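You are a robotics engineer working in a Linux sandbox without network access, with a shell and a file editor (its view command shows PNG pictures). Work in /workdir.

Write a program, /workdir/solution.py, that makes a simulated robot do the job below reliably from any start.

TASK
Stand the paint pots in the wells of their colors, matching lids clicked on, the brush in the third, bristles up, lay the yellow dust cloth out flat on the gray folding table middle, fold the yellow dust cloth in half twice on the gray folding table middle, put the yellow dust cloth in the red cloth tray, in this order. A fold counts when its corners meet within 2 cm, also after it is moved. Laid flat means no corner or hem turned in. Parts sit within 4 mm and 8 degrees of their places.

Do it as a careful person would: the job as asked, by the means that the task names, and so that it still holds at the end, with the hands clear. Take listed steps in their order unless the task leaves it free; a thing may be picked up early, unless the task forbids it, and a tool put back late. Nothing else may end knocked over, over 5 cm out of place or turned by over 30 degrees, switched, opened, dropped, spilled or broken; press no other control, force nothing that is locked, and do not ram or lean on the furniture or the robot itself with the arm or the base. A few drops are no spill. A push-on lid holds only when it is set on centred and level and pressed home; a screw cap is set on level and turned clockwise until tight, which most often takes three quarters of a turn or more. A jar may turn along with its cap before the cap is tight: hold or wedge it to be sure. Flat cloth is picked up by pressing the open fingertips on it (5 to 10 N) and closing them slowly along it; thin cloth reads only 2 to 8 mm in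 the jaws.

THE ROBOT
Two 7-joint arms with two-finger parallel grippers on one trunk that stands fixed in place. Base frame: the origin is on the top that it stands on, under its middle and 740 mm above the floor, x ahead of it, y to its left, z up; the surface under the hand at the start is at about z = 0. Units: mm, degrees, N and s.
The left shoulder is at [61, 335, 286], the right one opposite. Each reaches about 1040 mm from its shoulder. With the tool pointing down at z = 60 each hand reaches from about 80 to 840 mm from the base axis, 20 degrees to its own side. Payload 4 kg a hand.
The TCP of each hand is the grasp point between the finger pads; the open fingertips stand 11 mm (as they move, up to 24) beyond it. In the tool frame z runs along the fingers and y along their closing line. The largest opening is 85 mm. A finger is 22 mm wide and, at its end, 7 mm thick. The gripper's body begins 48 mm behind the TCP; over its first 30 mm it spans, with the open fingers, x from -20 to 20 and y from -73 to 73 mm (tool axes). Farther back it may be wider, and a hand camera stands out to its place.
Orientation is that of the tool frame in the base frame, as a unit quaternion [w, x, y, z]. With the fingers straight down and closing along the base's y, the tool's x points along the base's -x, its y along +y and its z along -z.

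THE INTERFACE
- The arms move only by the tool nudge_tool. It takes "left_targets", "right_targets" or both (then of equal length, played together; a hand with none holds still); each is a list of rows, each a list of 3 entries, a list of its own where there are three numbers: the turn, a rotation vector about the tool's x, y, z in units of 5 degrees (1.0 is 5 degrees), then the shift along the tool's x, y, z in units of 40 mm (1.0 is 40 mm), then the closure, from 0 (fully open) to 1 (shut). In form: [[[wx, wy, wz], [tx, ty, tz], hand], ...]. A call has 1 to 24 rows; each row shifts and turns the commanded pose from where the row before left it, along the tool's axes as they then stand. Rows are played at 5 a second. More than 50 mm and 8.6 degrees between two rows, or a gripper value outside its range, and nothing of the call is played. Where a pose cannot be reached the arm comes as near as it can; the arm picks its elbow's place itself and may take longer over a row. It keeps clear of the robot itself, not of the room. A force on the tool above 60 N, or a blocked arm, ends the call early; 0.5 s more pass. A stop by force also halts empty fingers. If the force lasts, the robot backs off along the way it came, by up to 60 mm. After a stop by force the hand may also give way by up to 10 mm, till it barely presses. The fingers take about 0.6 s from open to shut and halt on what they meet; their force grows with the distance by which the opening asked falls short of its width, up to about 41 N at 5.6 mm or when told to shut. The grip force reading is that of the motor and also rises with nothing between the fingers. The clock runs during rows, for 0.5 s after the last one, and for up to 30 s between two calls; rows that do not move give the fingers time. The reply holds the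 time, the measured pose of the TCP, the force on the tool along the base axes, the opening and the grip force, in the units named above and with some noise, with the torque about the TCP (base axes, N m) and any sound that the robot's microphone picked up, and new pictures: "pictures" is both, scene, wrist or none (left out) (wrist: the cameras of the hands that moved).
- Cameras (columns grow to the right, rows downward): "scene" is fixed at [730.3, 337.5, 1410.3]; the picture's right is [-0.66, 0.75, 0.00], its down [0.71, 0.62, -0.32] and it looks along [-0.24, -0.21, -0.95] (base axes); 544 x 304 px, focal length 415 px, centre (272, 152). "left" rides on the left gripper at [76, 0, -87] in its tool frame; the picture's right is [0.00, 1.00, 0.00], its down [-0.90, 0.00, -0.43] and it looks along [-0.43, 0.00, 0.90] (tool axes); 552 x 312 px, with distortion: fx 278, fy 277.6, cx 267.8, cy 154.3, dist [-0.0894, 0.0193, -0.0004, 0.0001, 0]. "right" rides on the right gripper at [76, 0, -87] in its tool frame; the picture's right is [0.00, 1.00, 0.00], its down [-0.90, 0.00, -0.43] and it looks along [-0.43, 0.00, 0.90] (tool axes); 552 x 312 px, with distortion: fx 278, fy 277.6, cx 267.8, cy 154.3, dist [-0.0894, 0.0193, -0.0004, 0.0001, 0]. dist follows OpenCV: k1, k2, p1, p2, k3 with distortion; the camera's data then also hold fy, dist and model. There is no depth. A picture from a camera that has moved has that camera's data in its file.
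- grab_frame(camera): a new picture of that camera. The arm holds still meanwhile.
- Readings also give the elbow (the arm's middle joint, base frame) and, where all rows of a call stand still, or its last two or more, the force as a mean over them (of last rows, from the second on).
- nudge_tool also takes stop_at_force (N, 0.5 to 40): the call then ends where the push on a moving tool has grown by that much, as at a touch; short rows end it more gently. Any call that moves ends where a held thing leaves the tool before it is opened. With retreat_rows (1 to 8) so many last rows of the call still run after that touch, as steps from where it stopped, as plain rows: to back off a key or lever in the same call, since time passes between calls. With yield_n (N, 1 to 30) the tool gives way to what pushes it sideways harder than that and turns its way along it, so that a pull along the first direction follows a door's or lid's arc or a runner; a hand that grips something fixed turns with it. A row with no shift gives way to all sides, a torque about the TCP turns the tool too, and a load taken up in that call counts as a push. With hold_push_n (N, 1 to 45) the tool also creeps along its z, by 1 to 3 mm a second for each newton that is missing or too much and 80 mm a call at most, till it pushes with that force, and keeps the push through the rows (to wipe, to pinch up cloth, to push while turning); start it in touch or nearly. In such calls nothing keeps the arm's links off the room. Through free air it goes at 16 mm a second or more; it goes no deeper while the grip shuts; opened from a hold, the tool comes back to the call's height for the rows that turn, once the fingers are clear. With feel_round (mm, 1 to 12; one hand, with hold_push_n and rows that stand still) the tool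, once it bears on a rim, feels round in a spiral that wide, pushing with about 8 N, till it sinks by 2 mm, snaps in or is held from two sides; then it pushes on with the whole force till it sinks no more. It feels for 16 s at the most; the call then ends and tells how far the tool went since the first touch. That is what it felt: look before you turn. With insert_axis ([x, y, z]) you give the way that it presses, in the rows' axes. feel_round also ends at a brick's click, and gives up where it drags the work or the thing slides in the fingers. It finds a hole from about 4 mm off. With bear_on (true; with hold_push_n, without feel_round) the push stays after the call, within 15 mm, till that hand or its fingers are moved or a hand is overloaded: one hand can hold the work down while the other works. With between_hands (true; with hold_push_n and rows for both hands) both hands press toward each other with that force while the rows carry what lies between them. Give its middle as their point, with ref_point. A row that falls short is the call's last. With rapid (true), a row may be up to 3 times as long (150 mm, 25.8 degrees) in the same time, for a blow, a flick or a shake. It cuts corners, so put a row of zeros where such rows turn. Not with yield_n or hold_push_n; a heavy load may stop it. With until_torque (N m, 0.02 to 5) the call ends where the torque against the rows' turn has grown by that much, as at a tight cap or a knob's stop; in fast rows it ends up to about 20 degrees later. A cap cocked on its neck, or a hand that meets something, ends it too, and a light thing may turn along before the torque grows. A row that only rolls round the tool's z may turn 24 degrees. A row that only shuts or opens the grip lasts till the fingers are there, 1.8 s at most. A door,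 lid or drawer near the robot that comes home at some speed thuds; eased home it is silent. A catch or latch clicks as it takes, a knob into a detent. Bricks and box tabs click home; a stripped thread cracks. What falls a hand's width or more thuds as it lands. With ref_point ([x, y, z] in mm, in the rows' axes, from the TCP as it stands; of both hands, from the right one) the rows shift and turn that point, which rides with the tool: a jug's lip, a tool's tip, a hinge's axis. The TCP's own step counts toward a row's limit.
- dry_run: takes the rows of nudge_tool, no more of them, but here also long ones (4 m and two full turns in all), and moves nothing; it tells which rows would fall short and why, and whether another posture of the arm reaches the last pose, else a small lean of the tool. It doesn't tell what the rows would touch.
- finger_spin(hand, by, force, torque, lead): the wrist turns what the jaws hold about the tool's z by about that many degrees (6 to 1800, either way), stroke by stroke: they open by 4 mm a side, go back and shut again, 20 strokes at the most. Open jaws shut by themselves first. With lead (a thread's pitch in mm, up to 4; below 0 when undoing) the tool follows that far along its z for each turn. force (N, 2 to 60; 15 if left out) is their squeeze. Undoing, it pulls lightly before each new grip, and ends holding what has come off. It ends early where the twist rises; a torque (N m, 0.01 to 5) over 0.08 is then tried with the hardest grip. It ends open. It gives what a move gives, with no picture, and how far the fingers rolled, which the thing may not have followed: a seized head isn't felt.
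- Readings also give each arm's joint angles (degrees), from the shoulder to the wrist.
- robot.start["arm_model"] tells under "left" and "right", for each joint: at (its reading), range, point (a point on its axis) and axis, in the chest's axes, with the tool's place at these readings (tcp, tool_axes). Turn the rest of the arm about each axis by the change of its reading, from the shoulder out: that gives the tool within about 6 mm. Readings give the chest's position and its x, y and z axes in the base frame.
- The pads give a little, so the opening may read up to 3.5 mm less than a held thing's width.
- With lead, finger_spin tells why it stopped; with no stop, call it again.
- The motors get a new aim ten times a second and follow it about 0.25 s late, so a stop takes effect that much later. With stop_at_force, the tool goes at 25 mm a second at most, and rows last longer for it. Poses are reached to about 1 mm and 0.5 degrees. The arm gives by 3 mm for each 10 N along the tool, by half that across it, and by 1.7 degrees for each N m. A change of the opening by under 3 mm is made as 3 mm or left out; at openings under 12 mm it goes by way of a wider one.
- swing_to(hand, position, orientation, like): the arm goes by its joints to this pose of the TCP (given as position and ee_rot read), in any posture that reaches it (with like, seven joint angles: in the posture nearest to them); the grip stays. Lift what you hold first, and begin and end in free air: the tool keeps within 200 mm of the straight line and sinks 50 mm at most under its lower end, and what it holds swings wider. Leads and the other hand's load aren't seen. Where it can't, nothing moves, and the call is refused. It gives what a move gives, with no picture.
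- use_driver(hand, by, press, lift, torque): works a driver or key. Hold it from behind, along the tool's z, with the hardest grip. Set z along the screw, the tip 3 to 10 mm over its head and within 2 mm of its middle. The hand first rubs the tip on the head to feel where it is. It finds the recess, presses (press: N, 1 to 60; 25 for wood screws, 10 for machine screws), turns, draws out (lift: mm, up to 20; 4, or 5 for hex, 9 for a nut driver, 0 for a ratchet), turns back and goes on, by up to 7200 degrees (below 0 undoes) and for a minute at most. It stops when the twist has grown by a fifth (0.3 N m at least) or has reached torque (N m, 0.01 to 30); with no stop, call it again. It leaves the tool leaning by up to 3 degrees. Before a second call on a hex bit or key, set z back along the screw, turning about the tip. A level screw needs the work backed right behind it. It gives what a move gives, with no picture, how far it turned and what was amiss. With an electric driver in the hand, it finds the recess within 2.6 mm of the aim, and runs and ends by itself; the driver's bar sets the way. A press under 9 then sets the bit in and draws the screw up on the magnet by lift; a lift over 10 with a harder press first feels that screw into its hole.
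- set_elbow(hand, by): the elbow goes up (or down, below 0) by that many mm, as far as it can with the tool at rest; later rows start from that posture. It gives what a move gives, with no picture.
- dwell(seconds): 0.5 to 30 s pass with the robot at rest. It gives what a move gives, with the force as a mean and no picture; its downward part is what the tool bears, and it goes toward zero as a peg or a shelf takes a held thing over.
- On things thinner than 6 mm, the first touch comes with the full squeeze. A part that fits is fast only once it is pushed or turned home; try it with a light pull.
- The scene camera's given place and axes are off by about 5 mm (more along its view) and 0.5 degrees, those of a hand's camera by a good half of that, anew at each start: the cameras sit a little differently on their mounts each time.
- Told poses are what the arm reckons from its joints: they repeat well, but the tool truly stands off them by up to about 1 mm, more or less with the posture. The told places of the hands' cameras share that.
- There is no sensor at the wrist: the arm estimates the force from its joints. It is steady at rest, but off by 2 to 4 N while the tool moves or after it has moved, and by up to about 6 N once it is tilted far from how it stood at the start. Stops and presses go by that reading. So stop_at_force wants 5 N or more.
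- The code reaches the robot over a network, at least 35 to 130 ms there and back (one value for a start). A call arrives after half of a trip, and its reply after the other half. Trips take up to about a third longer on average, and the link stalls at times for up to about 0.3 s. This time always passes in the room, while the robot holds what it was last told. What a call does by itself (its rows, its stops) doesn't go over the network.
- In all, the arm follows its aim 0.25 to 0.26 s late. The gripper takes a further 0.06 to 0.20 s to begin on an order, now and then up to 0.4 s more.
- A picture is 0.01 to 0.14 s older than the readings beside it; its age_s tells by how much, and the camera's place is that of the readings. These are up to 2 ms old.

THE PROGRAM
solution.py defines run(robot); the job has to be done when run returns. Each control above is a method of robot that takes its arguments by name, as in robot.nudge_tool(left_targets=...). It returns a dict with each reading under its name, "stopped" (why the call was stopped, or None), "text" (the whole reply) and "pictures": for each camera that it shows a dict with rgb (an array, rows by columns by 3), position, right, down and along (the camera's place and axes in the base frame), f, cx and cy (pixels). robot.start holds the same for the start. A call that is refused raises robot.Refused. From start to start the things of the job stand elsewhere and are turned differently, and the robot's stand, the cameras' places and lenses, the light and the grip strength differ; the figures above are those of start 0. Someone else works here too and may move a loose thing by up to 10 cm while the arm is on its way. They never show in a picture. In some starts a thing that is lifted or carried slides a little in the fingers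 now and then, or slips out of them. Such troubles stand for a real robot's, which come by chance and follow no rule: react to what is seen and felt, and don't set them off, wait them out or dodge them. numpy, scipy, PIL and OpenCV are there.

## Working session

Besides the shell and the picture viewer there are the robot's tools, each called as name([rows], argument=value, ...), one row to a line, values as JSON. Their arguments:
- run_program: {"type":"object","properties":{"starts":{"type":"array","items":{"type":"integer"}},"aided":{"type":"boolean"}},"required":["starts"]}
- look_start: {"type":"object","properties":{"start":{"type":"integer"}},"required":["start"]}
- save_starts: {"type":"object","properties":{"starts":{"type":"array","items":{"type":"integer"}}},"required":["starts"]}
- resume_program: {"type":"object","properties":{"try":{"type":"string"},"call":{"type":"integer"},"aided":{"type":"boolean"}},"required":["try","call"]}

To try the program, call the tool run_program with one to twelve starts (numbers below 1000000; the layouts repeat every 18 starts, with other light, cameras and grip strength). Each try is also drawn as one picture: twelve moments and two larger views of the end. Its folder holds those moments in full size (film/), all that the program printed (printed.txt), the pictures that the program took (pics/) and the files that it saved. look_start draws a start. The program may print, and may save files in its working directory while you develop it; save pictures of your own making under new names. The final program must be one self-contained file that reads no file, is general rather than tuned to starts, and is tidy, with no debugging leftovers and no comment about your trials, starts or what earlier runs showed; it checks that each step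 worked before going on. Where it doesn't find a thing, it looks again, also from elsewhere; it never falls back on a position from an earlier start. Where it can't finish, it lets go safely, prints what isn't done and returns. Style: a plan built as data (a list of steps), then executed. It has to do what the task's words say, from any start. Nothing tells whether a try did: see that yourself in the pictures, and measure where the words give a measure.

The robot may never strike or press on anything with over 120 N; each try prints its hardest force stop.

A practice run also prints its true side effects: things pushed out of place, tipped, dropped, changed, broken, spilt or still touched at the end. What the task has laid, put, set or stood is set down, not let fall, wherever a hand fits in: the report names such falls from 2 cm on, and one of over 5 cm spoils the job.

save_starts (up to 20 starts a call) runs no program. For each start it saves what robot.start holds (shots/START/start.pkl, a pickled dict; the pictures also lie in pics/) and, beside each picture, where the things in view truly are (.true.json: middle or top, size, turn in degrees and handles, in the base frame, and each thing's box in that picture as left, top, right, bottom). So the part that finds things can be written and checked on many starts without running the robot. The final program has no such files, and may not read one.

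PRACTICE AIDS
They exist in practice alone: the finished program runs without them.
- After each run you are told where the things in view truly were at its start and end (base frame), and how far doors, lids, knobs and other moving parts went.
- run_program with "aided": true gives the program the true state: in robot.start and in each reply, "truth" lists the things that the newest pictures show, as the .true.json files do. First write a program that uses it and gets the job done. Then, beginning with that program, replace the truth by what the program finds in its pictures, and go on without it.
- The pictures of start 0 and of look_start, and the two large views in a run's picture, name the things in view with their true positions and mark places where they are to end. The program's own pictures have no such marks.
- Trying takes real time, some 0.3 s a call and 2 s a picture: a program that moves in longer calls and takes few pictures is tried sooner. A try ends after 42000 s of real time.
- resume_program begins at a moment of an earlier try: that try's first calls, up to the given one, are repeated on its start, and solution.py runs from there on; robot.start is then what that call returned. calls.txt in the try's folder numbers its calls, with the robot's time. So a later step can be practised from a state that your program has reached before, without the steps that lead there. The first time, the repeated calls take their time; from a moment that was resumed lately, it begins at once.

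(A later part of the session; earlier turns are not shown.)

run_program(starts=[97,98,99,100,101,103,104,105,106,107,108,109], aided=true)

```text
start 97: the program ran to its end; ended at 1142 s after 626 calls; force stops 0; side effects: none; picture: runs/028_start97/film.png
truly, at the start (base frame, mm): cream paint pot middle [652.0, 416.0, 25.0], turned 2.0 degrees; green paint pot middle [452.0, 270.0, 25.0], turned -179.0 degrees; stubby touch-up brush middle [436.0, 136.0, 46.0], turned 163.0 degrees; cream pot lid middle [413.0, 355.0, 7.0], turned 25.0 degrees; green pot lid middle [469.0, 432.0, 7.0], turned -2.0 degrees; yellow dust cloth middle [262.0, 143.0, 20.0], its own corners [[302.0, 202.0, 1.0], [159.0, 209.0, 1.0], [229.0, 52.0, 12.0], [378.0, 88.0, 1.0]], 29% lying open; gray folding table middle top [200.0, 150.0, 0.0], turned -180.0 degrees; red cloth tray inside top [565.0, -28.0, 4.0], turned -157.0 degrees; red cloth tray middle [565.0, -28.0, 15.0], turned -157.0 degrees; pot holder middle [600.0, 184.0, 11.0], turned -180.0 degrees
truly, at the end (base frame, mm): cream paint pot middle [663.0, 175.0, 30.0], turned 9.0 degrees; stubby touch-up brush middle [536.0, 175.0, 51.0], turned 161.0 degrees; cream pot lid middle [663.0, 175.0, 54.0], turned 22.0 degrees; green pot lid middle [597.0, 175.0, 54.0], turned -1.0 degrees; yellow dust cloth middle [568.0, -23.0, 8.0], its own corners [[620.0, 61.0, 5.0], [609.0, 64.0, 9.0], [610.0, 67.0, 6.0], [612.0, 67.0, 5.0]], 27% lying open; red cloth tray inside top [565.0, -28.0, 4.0], turned -157.0 degrees; red cloth tray middle [565.0, -28.0, 15.0], turned -157.0 degrees; shop rag middle [474.0, -502.0, 143.0], its own corners [[371.0, -435.0, 143.0], [377.0, -573.0, 143.0],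 [573.0, -565.0, 143.0], [567.0, -428.0, 145.0]], 100% lying open; pot holder middle [601.0, 184.0, 11.0], turned -180.0 degrees; glue gun trigger middle [267.0, -594.0, 162.0], slid to -0.0 (shut 0.0, open 12.0); hot glue gun middle [284.0, -624.0, 162.0], turned 90.0 degrees; glue gun cord middle [414.0, -704.0, 161.0]; glue gun plug middle [530.0, -740.0, 190.0], turned -90.0 degrees
truly, parts that move: glue gun trigger slides from 0 (shut) to 12 (open) mm: -0 at the start, -0 to -0 on the way, -0 at the end
ALL DONE at 647.8
ALL DONE at 1140.2
all done

start 98: the program ran to its end; ended at 1061 s after 609 calls; force stops 0; side effects: none; picture: runs/028_start98/film.png
truly, at the start (base frame, mm): cream paint pot middle [602.0, 406.0, 25.0], turned 43.0 degrees; green paint pot middle [686.0, 264.0, 25.0], turned -42.0 degrees; stubby touch-up brush middle [436.0, 147.0, 46.0], turned -157.0 degrees; cream pot lid middle [448.0, 277.0, 7.0], turned 145.0 degrees; green pot lid middle [472.0, 361.0, 7.0], turned 161.0 degrees; yellow dust cloth middle [192.0, 86.0, 21.0], its own corners [[229.0, 115.0, 1.0], [79.0, 139.0, 3.0], [118.0, 7.0, 2.0], [324.0, 45.0, 1.0]], 28% lying open; red cloth tray inside top [541.0, -72.0, 4.0], turned -170.0 degrees; red cloth tray middle [541.0, -72.0, 15.0], turned -170.0 degrees; pot holder middle [600.0, 134.0, 11.0], turned 180.0 degrees
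truly, at the end (base frame, mm): cream paint pot middle [661.0, 125.0, 30.0], turned 35.0 degrees; green paint pot middle [597.0, 125.0, 30.0], turned -36.0 degrees; stubby touch-up brush middle [535.0, 126.0, 51.0], turned -161.0 degrees; cream pot lid middle [661.0, 125.0, 54.0], turned 138.0 degrees; green pot lid middle [597.0, 125.0, 54.0], turned 156.0 degrees; yellow dust cloth middle [539.0, -65.0, 9.0], its own corners [[611.0, 2.0, 7.0], [604.0, 9.0, 11.0], [604.0, 11.0, 7.0], [601.0, 12.0, 6.0]], 26% lying open; gray folding table middle top [200.0, 100.0, 0.0], turned 180.0 degrees; red cloth tray inside top [541.0, -72.0, 4.0], turned -170.0 degrees; red cloth tray middle [541.0, -72.0, 15.0], turned -170.0 degrees; pot holder middle [600.0, 134.0, 11.0], turned 180.0 degrees; shop rag middle [473.0, -552.0, 143.0], its own corners [[370.0, -485.0, 143.0], [376.0, -623.0, 143.0], [573.0, -615.0, 143.0], [567.0, -478.0, 145.0]], 100% lying open; glue gun trigger middle [267.0, -644.0, 162.0], slid to -0.0 (shut 0.0, open 12.0); hot glue gun middle [284.0, -674.0, 162.0], turned 90.0 degrees
truly, parts that move: glue gun trigger slides from 0 (shut) to 12 (open) mm: -0 at the start, -0 to -0 on the way, -0 at the end
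ALL DONE at 560.2
ALL DONE at 1059.3
all done

start 99: the program ran to its end; ended at 1201 s after 679 calls; force stops 0; side effects: touch cloth is still touched; picture: runs/028_start99/film.png
truly, at the start (base frame, mm): cream paint pot middle [346.0, 300.0, 25.0], turned 18.0 degrees; green paint pot middle [488.0, 218.0, 25.0], turned -117.0 degrees; stubby touch-up brush middle [405.0, 117.0, 46.0], turned -158.0 degrees; cream pot lid middle [540.0, 323.0, 7.0], turned -16.0 degrees; green pot lid middle [618.0, 198.0, 7.0], turned -72.0 degrees; yellow dust cloth middle [197.0, 23.0, 20.0], its own corners [[252.0, 67.0, 1.0], [127.0, 72.0, 1.0], [93.0, -15.0, 1.0], [295.0, -97.0, 1.0]], 32% lying open; gray folding table middle top [150.0, 50.0, 0.0], turned 180.0 degrees; red cloth tray inside top [550.0, -118.0, 4.0], turned 177.0 degrees; red cloth tray middle [550.0, -118.0, 15.0], turned 177.0 degrees; pot holder middle [550.0, 84.0, 11.0], turned 180.0 degrees
truly, at the end (base frame, mm): stubby touch-up brush middle [485.0, 76.0, 51.0], turned -156.0 degrees; cream pot lid middle [611.0, 75.0, 54.0], turned -14.0 degrees; green pot lid middle [546.0, 76.0, 54.0], turned -75.0 degrees; yellow dust cloth middle [314.0, 6.0, 249.0], its own corners [[397.0, 107.0, 272.0], [350.0, 110.0, 126.0], [237.0, -110.0, 116.0], [231.0, -129.0, 320.0]], 13% lying open; gray folding table middle top [150.0, 50.0, 0.0], turned 180.0 degrees; red cloth tray inside top [550.0, -118.0, 4.0], turned 177.0 degrees; pot holder middle [550.0, 84.0, 11.0], turned 180.0 degrees; red cloth tray middle [550.0, -118.0, 15.0], turned 177.0 degrees
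truly, parts that move: glue gun trigger slides from 0 (shut) to 12 (open) mm: -0 at the start, -0 to -0 on the way, -0 at the end
green lid: the green lid slipped from the fingers
ALL DONE at 557.6
put the cloth in the tray: the fingers missed the folded cloth
CAP

start 100: the program ran to its end; ended at 1201 s after 667 calls; force stops 0; side effects: touch cloth is still touched; picture: runs/028_start100/film.png
truly, at the start (base frame, mm): cream paint pot middle [742.0, 256.0, 25.0], turned 121.0 degrees; green paint pot middle [640.0, 369.0, 25.0], turned 179.0 degrees; stubby touch-up brush middle [531.0, 38.0, 46.0], turned 158.0 degrees; cream pot lid middle [381.0, 368.0, 7.0], turned -70.0 degrees; green pot lid middle [498.0, 163.0, 7.0], turned -157.0 degrees; yellow dust cloth middle [259.0, 56.0, 22.0], its own corners [[262.0, 132.0, 1.0], [138.0, 107.0, 14.0], [199.0, -33.0, 1.0], [410.0, 22.0, 1.0]], 32% lying open; gray folding table middle top [250.0, 100.0, 0.0], turned 180.0 degrees; red cloth tray inside top [580.0, -134.0, 4.0], turned -176.0 degrees; red cloth tray middle [580.0, -134.0, 15.0], turned -176.0 degrees; pot holder middle [650.0, 134.0, 11.0], turned 180.0 degrees
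truly, at the end (base frame, mm): cream paint pot middle [713.0, 127.0, 30.0], turned 111.0 degrees; green paint pot middle [646.0, 125.0, 30.0], turned 175.0 degrees; stubby touch-up brush middle [587.0, 126.0, 51.0], turned 159.0 degrees; cream pot lid middle [713.0, 127.0, 54.0], turned -78.0 degrees; green pot lid middle [646.0, 125.0, 54.0], turned -146.0 degrees; yellow dust cloth middle [266.0, 103.0, 12.0], its own corners [[339.0, 205.0, 3.0], [151.0, 155.0, 2.0], [150.0, 153.0, 1.0], [340.0, 206.0, 1.0]], 38% lying open; gray folding table middle top [250.0, 100.0, 0.0], turned 180.0 degrees; red cloth tray inside top [583.0, -135.0, 4.0], turned -177.0 degrees; red cloth tray middle [583.0, -135.0, 15.0], turned -177.0 degrees; pot holder middle [652.0, 133.0, 11.0], turned -180.0 degrees
truly, parts that move: glue gun trigger slides from 0 (shut) to 12 (open) mm: -0 at the start, -0 to -0 on the way, -0 at the end
fold the cloth in half again: both layers of the cloth could not be taken
fold the cloth in half again: the second fold is not true
press the crease: the first fold is not true
CAP

start 101: the program ran to its end; ended at 1201 s after 647 calls; force stops 0; side effects: none; picture: runs/028_start101/film.png
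truly, at the start (base frame, mm): cream paint pot middle [648.0, 468.0, 25.0], turned 75.0 degrees; green paint pot middle [521.0, 474.0, 25.0], turned -144.0 degrees; stubby touch-up brush middle [526.0, 271.0, 46.0], turned -156.0 degrees; cream pot lid middle [650.0, 353.0, 7.0], turned -156.0 degrees; green pot lid middle [435.0, 459.0, 7.0], turned -165.0 degrees; yellow dust cloth middle [290.0, 200.0, 21.0], its own corners [[340.0, 246.0, 1.0], [241.0, 299.0, 1.0], [182.0, 134.0, 1.0], [395.0, 114.0, 1.0]], 33% lying open; gray folding table middle top [250.0, 150.0, 0.0], turned 180.0 degrees; red cloth tray inside top [530.0, -6.0, 4.0], turned 164.0 degrees; red cloth tray middle [530.0, -6.0, 15.0], turned 164.0 degrees; pot holder middle [650.0, 184.0, 11.0], turned 180.0 degrees
truly, at the end (base frame, mm): cream paint pot middle [713.0, 176.0, 30.0], turned 78.0 degrees; green paint pot middle [646.0, 177.0, 30.0], turned -146.0 degrees; stubby touch-up brush middle [585.0, 175.0, 51.0], turned -149.0 degrees; cream pot lid middle [713.0, 176.0, 54.0], turned -157.0 degrees; green pot lid middle [646.0, 177.0, 54.0], turned -170.0 degrees; yellow dust cloth middle [240.0, 150.0, 5.0], its own corners [[167.0, 83.0, 1.0], [158.0, 88.0, 8.0], [154.0, 90.0, 9.0], [157.0, 94.0, 7.0]], 27% lying open; gray folding table middle top [250.0, 150.0, 0.0], turned 180.0 degrees; red cloth tray inside top [530.0, -6.0, 4.0], turned 164.0 degrees; shop rag middle [523.0, -502.0, 143.0], its own corners [[420.0, -435.0, 143.0], [426.0, -573.0, 143.0], [623.0, -565.0, 143.0], [617.0, -428.0, 145.0]], 100% lying open; glue gun trigger middle [317.0, -594.0, 162.0], slid to -0.0 (shut 0.0, open 12.0); hot glue gun middle [334.0, -624.0, 162.0], turned 90.0 degrees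; glue gun switch middle [270.0, -624.0, 193.0], turned to -25.0 degrees (shut -25.0, open 25.0); red cloth tray middle [530.0, -6.0, 15.0], turned 164.0 degrees; pot holder middle [651.0, 184.0, 11.0], turned 180.0 degrees
truly, parts that move: glue gun trigger slides from 0 (shut) to 12 (open) mm: -0 at the start, -0 to -0 on the way, -0 at the end; glue gun switch turns from -25 (shut) to 25 (open) degrees: -25 at the start, -25 to -25 on the way, -25 at the end
ALL DONE at 427.8
CAP

start 103: the program ran to its end; ended at 1201 s after 706 calls; force stops 0; side effects: none; picture: runs/028_start103/film.png
truly, at the start (base frame, mm): cream paint pot middle [728.0, 247.0, 25.0], turned 1.0 degrees; green paint pot middle [496.0, 302.0, 25.0], turned 179.0 degrees; stubby touch-up brush middle [500.0, 67.0, 46.0], turned -161.0 degrees; cream pot lid middle [622.0, 193.0, 7.0], turned 5.0 degrees; green pot lid middle [481.0, 141.0, 7.0], turned 95.0 degrees; yellow dust cloth middle [178.0, 42.0, 18.0], its own corners [[233.0, 102.0, 1.0], [106.0, 147.0, 1.0], [87.0, -17.0, 2.0], [304.0, -47.0, 1.0]], 35% lying open; red cloth tray inside top [561.0, -166.0, 4.0], turned 172.0 degrees; red cloth tray middle [561.0, -166.0, 15.0], turned 172.0 degrees; pot holder middle [650.0, 84.0, 11.0], turned 180.0 degrees
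truly, at the end (base frame, mm): cream paint pot middle [713.0, 74.0, 30.0], turned -7.0 degrees; green paint pot middle [648.0, 75.0, 30.0], turned 170.0 degrees; stubby touch-up brush middle [587.0, 75.0, 51.0], turned -159.0 degrees; cream pot lid middle [713.0, 74.0, 54.0], turned 4.0 degrees; green pot lid middle [648.0, 75.0, 54.0], turned 120.0 degrees; yellow dust cloth middle [457.0, 424.0, 5.0], its own corners [[416.0, 514.0, 4.0], [406.0, 509.0, 5.0], [401.0, 507.0, 4.0], [408.0, 514.0, 4.0]], 25% lying open; gray folding table middle top [250.0, 50.0, 0.0], turned 180.0 degrees; red cloth tray inside top [561.0, -166.0, 4.0], turned 172.0 degrees; shop rag middle [523.0, -602.0, 143.0], its own corners [[420.0, -535.0, 143.0], [426.0, -673.0, 143.0], [623.0, -665.0, 143.0], [617.0, -528.0, 145.0]], 100% lying open; red cloth tray middle [561.0, -166.0, 15.0], turned 172.0 degrees; hot glue gun middle [334.0, -724.0, 162.0], turned 90.0 degrees
truly, parts that move: glue gun trigger slides from 0 (shut) to 12 (open) mm: -0 at the start, -0 to -0 on the way, -0 at the end; glue gun switch turns from -25 (shut) to 25 (open) degrees: -25 at the start, -25 to -25 on the way, -25 at the end
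green pot: the green pot slipped from the fingers
fold the cloth in half: the first fold is not true
fold the cloth in half again: the second fold is not true
CAP

start 104: the program ran to its end; ended at 1203 s after 671 calls; force stops 0; side effects: touch cloth is still touched; picture: runs/028_start104/film.png
truly, at the start (base frame, mm): cream paint pot middle [520.0, 325.0, 25.0], turned 148.0 degrees; green paint pot middle [612.0, 319.0, 25.0], turned 138.0 degrees; stubby touch-up brush middle [430.0, 184.0, 46.0], turned -152.0 degrees; cream pot lid middle [524.0, 227.0, 7.0], turned -108.0 degrees; green pot lid middle [449.0, 115.0, 7.0], turned -173.0 degrees; yellow dust cloth middle [222.0, 102.0, 22.0], its own corners [[286.0, 145.0, 1.0], [184.0, 219.0, 14.0], [129.0, 52.0, 12.0], [291.0, -36.0, 1.0]], 29% lying open; red cloth tray inside top [529.0, -94.0, 4.0], turned 144.0 degrees; red cloth tray middle [529.0, -94.0, 15.0], turned 144.0 degrees; pot holder middle [600.0, 134.0, 11.0], turned 180.0 degrees
truly, at the end (base frame, mm): stubby touch-up brush middle [535.0, 124.0, 51.0], turned -145.0 degrees; cream pot lid middle [662.0, 125.0, 54.0], turned -66.0 degrees; green pot lid middle [596.0, 124.0, 54.0], turned -175.0 degrees; yellow dust cloth middle [72.0, 247.0, 186.0], its own corners [[185.0, 342.0, 288.0], [-11.0, 162.0, 279.0], [-37.0, 149.0, 33.0], [163.0, 329.0, 19.0]], 9% lying open; gray folding table middle top [200.0, 100.0, 0.0], turned 180.0 degrees; red cloth tray inside top [529.0, -94.0, 4.0], turned 144.0 degrees; folded orange t-shirt middle [-286.0, 88.0, 29.0], turned -179.0 degrees; folded orange t-shirt middle [-293.0, 70.0, 9.0], turned 179.0 degrees
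fold the cloth in half again: the second fold is not true
fold the cloth in half again: the second fold is not true
CAP

start 105: the program ran to its end; ended at 1203 s after 631 calls; force stops 0; side effects: touch cloth is still touched; picture: runs/028_start105/film.png
truly, at the start (base frame, mm): cream paint pot middle [265.0, 386.0, 25.0], turned -178.0 degrees; green paint pot middle [432.0, 110.0, 25.0], turned 92.0 degrees; stubby touch-up brush middle [453.0, 203.0, 46.0], turned -151.0 degrees; cream pot lid middle [550.0, 287.0, 7.0], turned 173.0 degrees; green pot lid middle [470.0, 501.0, 7.0], turned -127.0 degrees; yellow dust cloth middle [174.0, 125.0, 24.0], its own corners [[189.0, 202.0, 1.0], [76.0, 198.0, 15.0], [125.0, 39.0, 14.0], [312.0, 70.0, 1.0]], 29% lying open; gray folding table middle top [200.0, 150.0, 0.0], turned 180.0 degrees; red cloth tray inside top [489.0, -58.0, 4.0], turned -167.0 degrees; red cloth tray middle [489.0, -58.0, 15.0], turned -167.0 degrees; pot holder middle [600.0, 184.0, 11.0], turned 180.0 degrees
truly, at the end (base frame, mm): cream paint pot middle [662.0, 176.0, 30.0], turned -175.0 degrees; green paint pot middle [596.0, 176.0, 30.0], turned 94.0 degrees; stubby touch-up brush middle [537.0, 176.0, 51.0], turned -148.0 degrees; cream pot lid middle [662.0, 176.0, 54.0], turned 146.0 degrees; green pot lid middle [596.0, 176.0, 54.0], turned -140.0 degrees; yellow dust cloth middle [220.0, 204.0, 246.0], its own corners [[191.0, 240.0, 302.0], [178.0, 205.0, 300.0], [239.0, 144.0, 74.0], [279.0, 219.0, 81.0]], 15% lying open; gray folding table middle top [200.0, 150.0, 0.0], turned 180.0 degrees; red cloth tray inside top [489.0, -59.0, 4.0], turned -167.0 degrees; pot holder middle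 [601.0, 184.0, 11.0], turned 180.0 degrees
truly, parts that move: glue gun trigger slides from 0 (shut) to 12 (open) mm: -0 at the start, -0 to -0 on the way, -0 at the end
cream pot: the cream pot slipped from the fingers
press the crease: the first fold is not true
lay the cloth out flat: the way is barred: stopped in row 4 (left hand): the arm was blocked (arm near the other arm); the commanded pose is now the measured one
press the crease: the first fold is not true
CAP

start 106: the program ran to its end; ended at 1205 s after 637 calls; force stops 0; side effects: none; picture: runs/028_start106/film.png
truly, at the start (base frame, mm): cream paint pot middle [508.0, 444.0, 25.0], turned -137.0 degrees; green paint pot middle [653.0, 361.0, 25.0], turned -140.0 degrees; stubby touch-up brush middle [448.0, 133.0, 46.0], turned -179.0 degrees; cream pot lid middle [628.0, 248.0, 7.0], turned -55.0 degrees; green pot lid middle [431.0, 301.0, 7.0], turned -27.0 degrees; yellow dust cloth middle [199.0, 114.0, 21.0], its own corners [[241.0, 184.0, 1.0], [92.0, 144.0, 1.0], [144.0, 35.0, 2.0], [263.0, 131.0, 10.0]], 30% lying open; red cloth tray inside top [479.0, -101.0, 4.0], turned 164.0 degrees; red cloth tray middle [479.0, -101.0, 15.0], turned 164.0 degrees; pot holder middle [600.0, 134.0, 11.0], turned -180.0 degrees
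truly, at the end (base frame, mm): cream paint pot middle [662.0, 126.0, 30.0], turned -136.0 degrees; green paint pot middle [596.0, 127.0, 30.0], turned -144.0 degrees; stubby touch-up brush middle [535.0, 127.0, 51.0], turned 179.0 degrees; cream pot lid middle [662.0, 126.0, 54.0], turned -61.0 degrees; green pot lid middle [596.0, 127.0, 54.0], turned -23.0 degrees; yellow dust cloth middle [262.0, 91.0, 2.0], its own corners [[198.0, -112.0, 1.0], [50.0, 113.0, 1.0], [327.0, 297.0, 1.0], [446.0, 65.0, 1.0]], 97% lying open; gray folding table middle top [200.0, 100.0, 0.0], turned -180.0 degrees; red cloth tray inside top [488.0, -102.0, 4.0], turned 161.0 degrees; shop rag middle [474.0, -552.0, 143.0], its own corners [[371.0, -485.0, 143.0], [377.0, -623.0, 143.0], [573.0, -615.0, 143.0], [567.0, -478.0, 145.0]], 100% lying open; glue gun trigger middle [267.0, -644.0, 162.0], slid to -0.0 (shut 0.0, open 12.0); red cloth tray middle [488.0, -102.0, 15.0], turned 161.0 degrees; hot glue gun middle [284.0, -674.0, 162.0], turned 90.0 degrees
truly, parts that move: glue gun trigger slides from 0 (shut) to 12 (open) mm: -0 at the start, -0 to -0 on the way, -0 at the end
put the cloth in the tray: the cloth does not lie folded in the tray
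CAP

start 107: the program ran to its end; ended at 1200 s after 700 calls; force stops 0; side effects: none; picture: runs/028_start107/film.png
truly, at the start (base frame, mm): cream paint pot middle [489.0, 180.0, 25.0], turned -178.0 degrees; green paint pot middle [454.0, 442.0, 25.0], turned 85.0 degrees; stubby touch-up brush middle [502.0, 97.0, 46.0], turned 153.0 degrees; cream pot lid middle [602.0, 351.0, 7.0], turned 41.0 degrees; green pot lid middle [513.0, 289.0, 7.0], turned 9.0 degrees; yellow dust cloth middle [216.0, 63.0, 19.0], its own corners [[274.0, 103.0, 1.0], [154.0, 156.0, 1.0], [104.0, 18.0, 3.0], [307.0, -66.0, 1.0]], 34% lying open; gray folding table middle top [250.0, 100.0, 0.0], turned 180.0 degrees; red cloth tray inside top [537.0, -74.0, 4.0], turned 155.0 degrees; red cloth tray middle [537.0, -74.0, 15.0], turned 155.0 degrees
truly, at the end (base frame, mm): stubby touch-up brush middle [586.0, 125.0, 51.0], turned 152.0 degrees; cream pot lid middle [711.0, 126.0, 54.0], turned 40.0 degrees; green pot lid middle [645.0, 125.0, 54.0], turned 15.0 degrees; yellow dust cloth middle [259.0, 58.0, 4.0], its own corners [[151.0, 168.0, 2.0], [238.0, -90.0, 3.0], [220.0, -98.0, 1.0], [140.0, 157.0, 9.0]], 51% lying open; gray folding table middle top [250.0, 100.0, 0.0], turned 180.0 degrees; red cloth tray inside top [537.0, -74.0, 4.0], turned 155.0 degrees; red cloth tray middle [537.0, -74.0, 15.0], turned 155.0 degrees; pot holder middle [651.0, 133.0, 11.0], turned 180.0 degrees
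truly, parts that move: glue gun trigger slides from 0 (shut) to 12 (open) mm: -0 at the start, -0 to -0 on the way, -0 at the end; glue gun switch turns from -25 (shut) to 25 (open) degrees: -25 at the start, -25 to -25 on the way, -25 at the end
put the cloth in the tray: the cloth does not lie folded in the tray
press the crease: the first fold is not true
press the crease: the first fold is not true
CAP

start 108: the program ran to its end; ended at 1201 s after 616 calls; force stops 0; side effects: touch cloth is still touched; picture: runs/028_start108/film.png
truly, at the start (base frame, mm): cream paint pot middle [584.0, 293.0, 25.0], turned 178.0 degrees; green paint pot middle [469.0, 229.0, 25.0], turned 10.0 degrees; stubby touch-up brush middle [456.0, 111.0, 46.0], turned -176.0 degrees; cream pot lid middle [551.0, 454.0, 7.0], turned -146.0 degrees; green pot lid middle [432.0, 329.0, 7.0], turned -97.0 degrees; yellow dust cloth middle [228.0, 26.0, 18.0], its own corners [[260.0, 78.0, 1.0], [122.0, 89.0, 7.0], [182.0, -81.0, 1.0], [369.0, -51.0, 1.0]], 33% lying open; gray folding table middle top [200.0, 100.0, 0.0], turned -180.0 degrees; red cloth tray inside top [512.0, -107.0, 4.0], turned -164.0 degrees; red cloth tray middle [512.0, -107.0, 15.0], turned -164.0 degrees; pot holder middle [600.0, 134.0, 11.0], turned -180.0 degrees
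truly, at the end (base frame, mm): stubby touch-up brush middle [536.0, 126.0, 51.0], turned -177.0 degrees; cream pot lid middle [662.0, 126.0, 54.0], turned -144.0 degrees; green pot lid middle [594.0, 126.0, 54.0], turned -97.0 degrees; yellow dust cloth middle [233.0, 73.0, 2.0], its own corners [[191.0, 226.0, 4.0], [120.0, -35.0, 3.0], [122.0, -40.0, 1.0], [194.0, 226.0, 1.0]], 52% lying open; gray folding table middle top [200.0, 100.0, 0.0], turned -180.0 degrees; red cloth tray inside top [512.0, -107.0, 4.0], turned -164.0 degrees; shop rag middle [474.0, -552.0, 143.0], its own corners [[371.0, -485.0, 143.0], [377.0, -623.0, 143.0], [573.0, -615.0, 143.0], [567.0, -478.0, 145.0]], 100% lying open; red cloth tray middle [512.0, -107.0, 15.0], turned -164.0 degrees; pot holder middle [600.0, 134.0, 11.0], turned -180.0 degrees; glue gun trigger middle [267.0, -644.0, 162.0], slid to -0.0 (shut 0.0, open 12.0); hot glue gun middle [284.0, -674.0, 162.0], turned 90.0 degrees; glue gun cord middle [414.0, -754.0, 161.0]
truly, parts that move: glue gun trigger slides from 0 (shut) to 12 (open) mm: -0 at the start, -0 to -0 on the way, -0 at the end
fold the cloth in half again: both layers of the cloth could not be taken
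CAP

start 109: the program ran to its end; ended at 1204 s after 661 calls; force stops 0; side effects: touch cloth is still touched; picture: runs/028_start109/film.png
truly, at the start (base frame, mm): cream paint pot middle [561.0, 241.0, 25.0], turned -164.0 degrees; green paint pot middle [575.0, 332.0, 25.0], turned 8.0 degrees; stubby touch-up brush middle [436.0, 114.0, 46.0], turned 163.0 degrees; cream pot lid middle [421.0, 229.0, 7.0], turned 91.0 degrees; green pot lid middle [471.0, 317.0, 7.0], turned 130.0 degrees; yellow dust cloth middle [276.0, 95.0, 21.0], its own corners [[304.0, 162.0, 1.0], [173.0, 184.0, 11.0], [199.0, -11.0, 3.0], [414.0, 54.0, 1.0]], 32% lying open; gray folding table middle top [200.0, 100.0, 0.0], turned 180.0 degrees; red cloth tray inside top [490.0, -77.0, 4.0], turned 152.0 degrees; red cloth tray middle [490.0, -77.0, 15.0], turned 152.0 degrees; pot holder middle [600.0, 134.0, 11.0], turned 180.0 degrees
truly, at the end (base frame, mm): stubby touch-up brush middle [536.0, 125.0, 51.0], turned 164.0 degrees; cream pot lid middle [661.0, 126.0, 54.0], turned 101.0 degrees; green pot lid middle [597.0, 125.0, 54.0], turned 133.0 degrees; yellow dust cloth middle [256.0, 109.0, 12.0], its own corners [[346.0, 284.0, 1.0], [129.0, 222.0, 1.0], [238.0, 37.0, 10.0], [295.0, 83.0, 8.0]], 59% lying open; gray folding table middle top [200.0, 100.0, 0.0], turned 180.0 degrees; red cloth tray inside top [499.0, -82.0, 4.0], turned 155.0 degrees; pot holder middle [601.0, 134.0, 11.0], turned 180.0 degrees; red cloth tray middle [499.0, -82.0, 15.0], turned 155.0 degrees
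truly, parts that move: glue gun trigger slides from 0 (shut) to 12 (open) mm: -0 at the start, -0 to -0 on the way, -0 at the end
cream lid: the cream lid is not where it was
fold the cloth in half again: both layers of the cloth could not be taken
ALL DONE at 670.7
put the cloth in the tray: a corner of the folded cloth is not in the fingers
lay the cloth out flat: the way is barred: stopped in row 8 (left hand): the arm was blocked (hand on the other arm); the commanded pose is now the measured one
CAP
```

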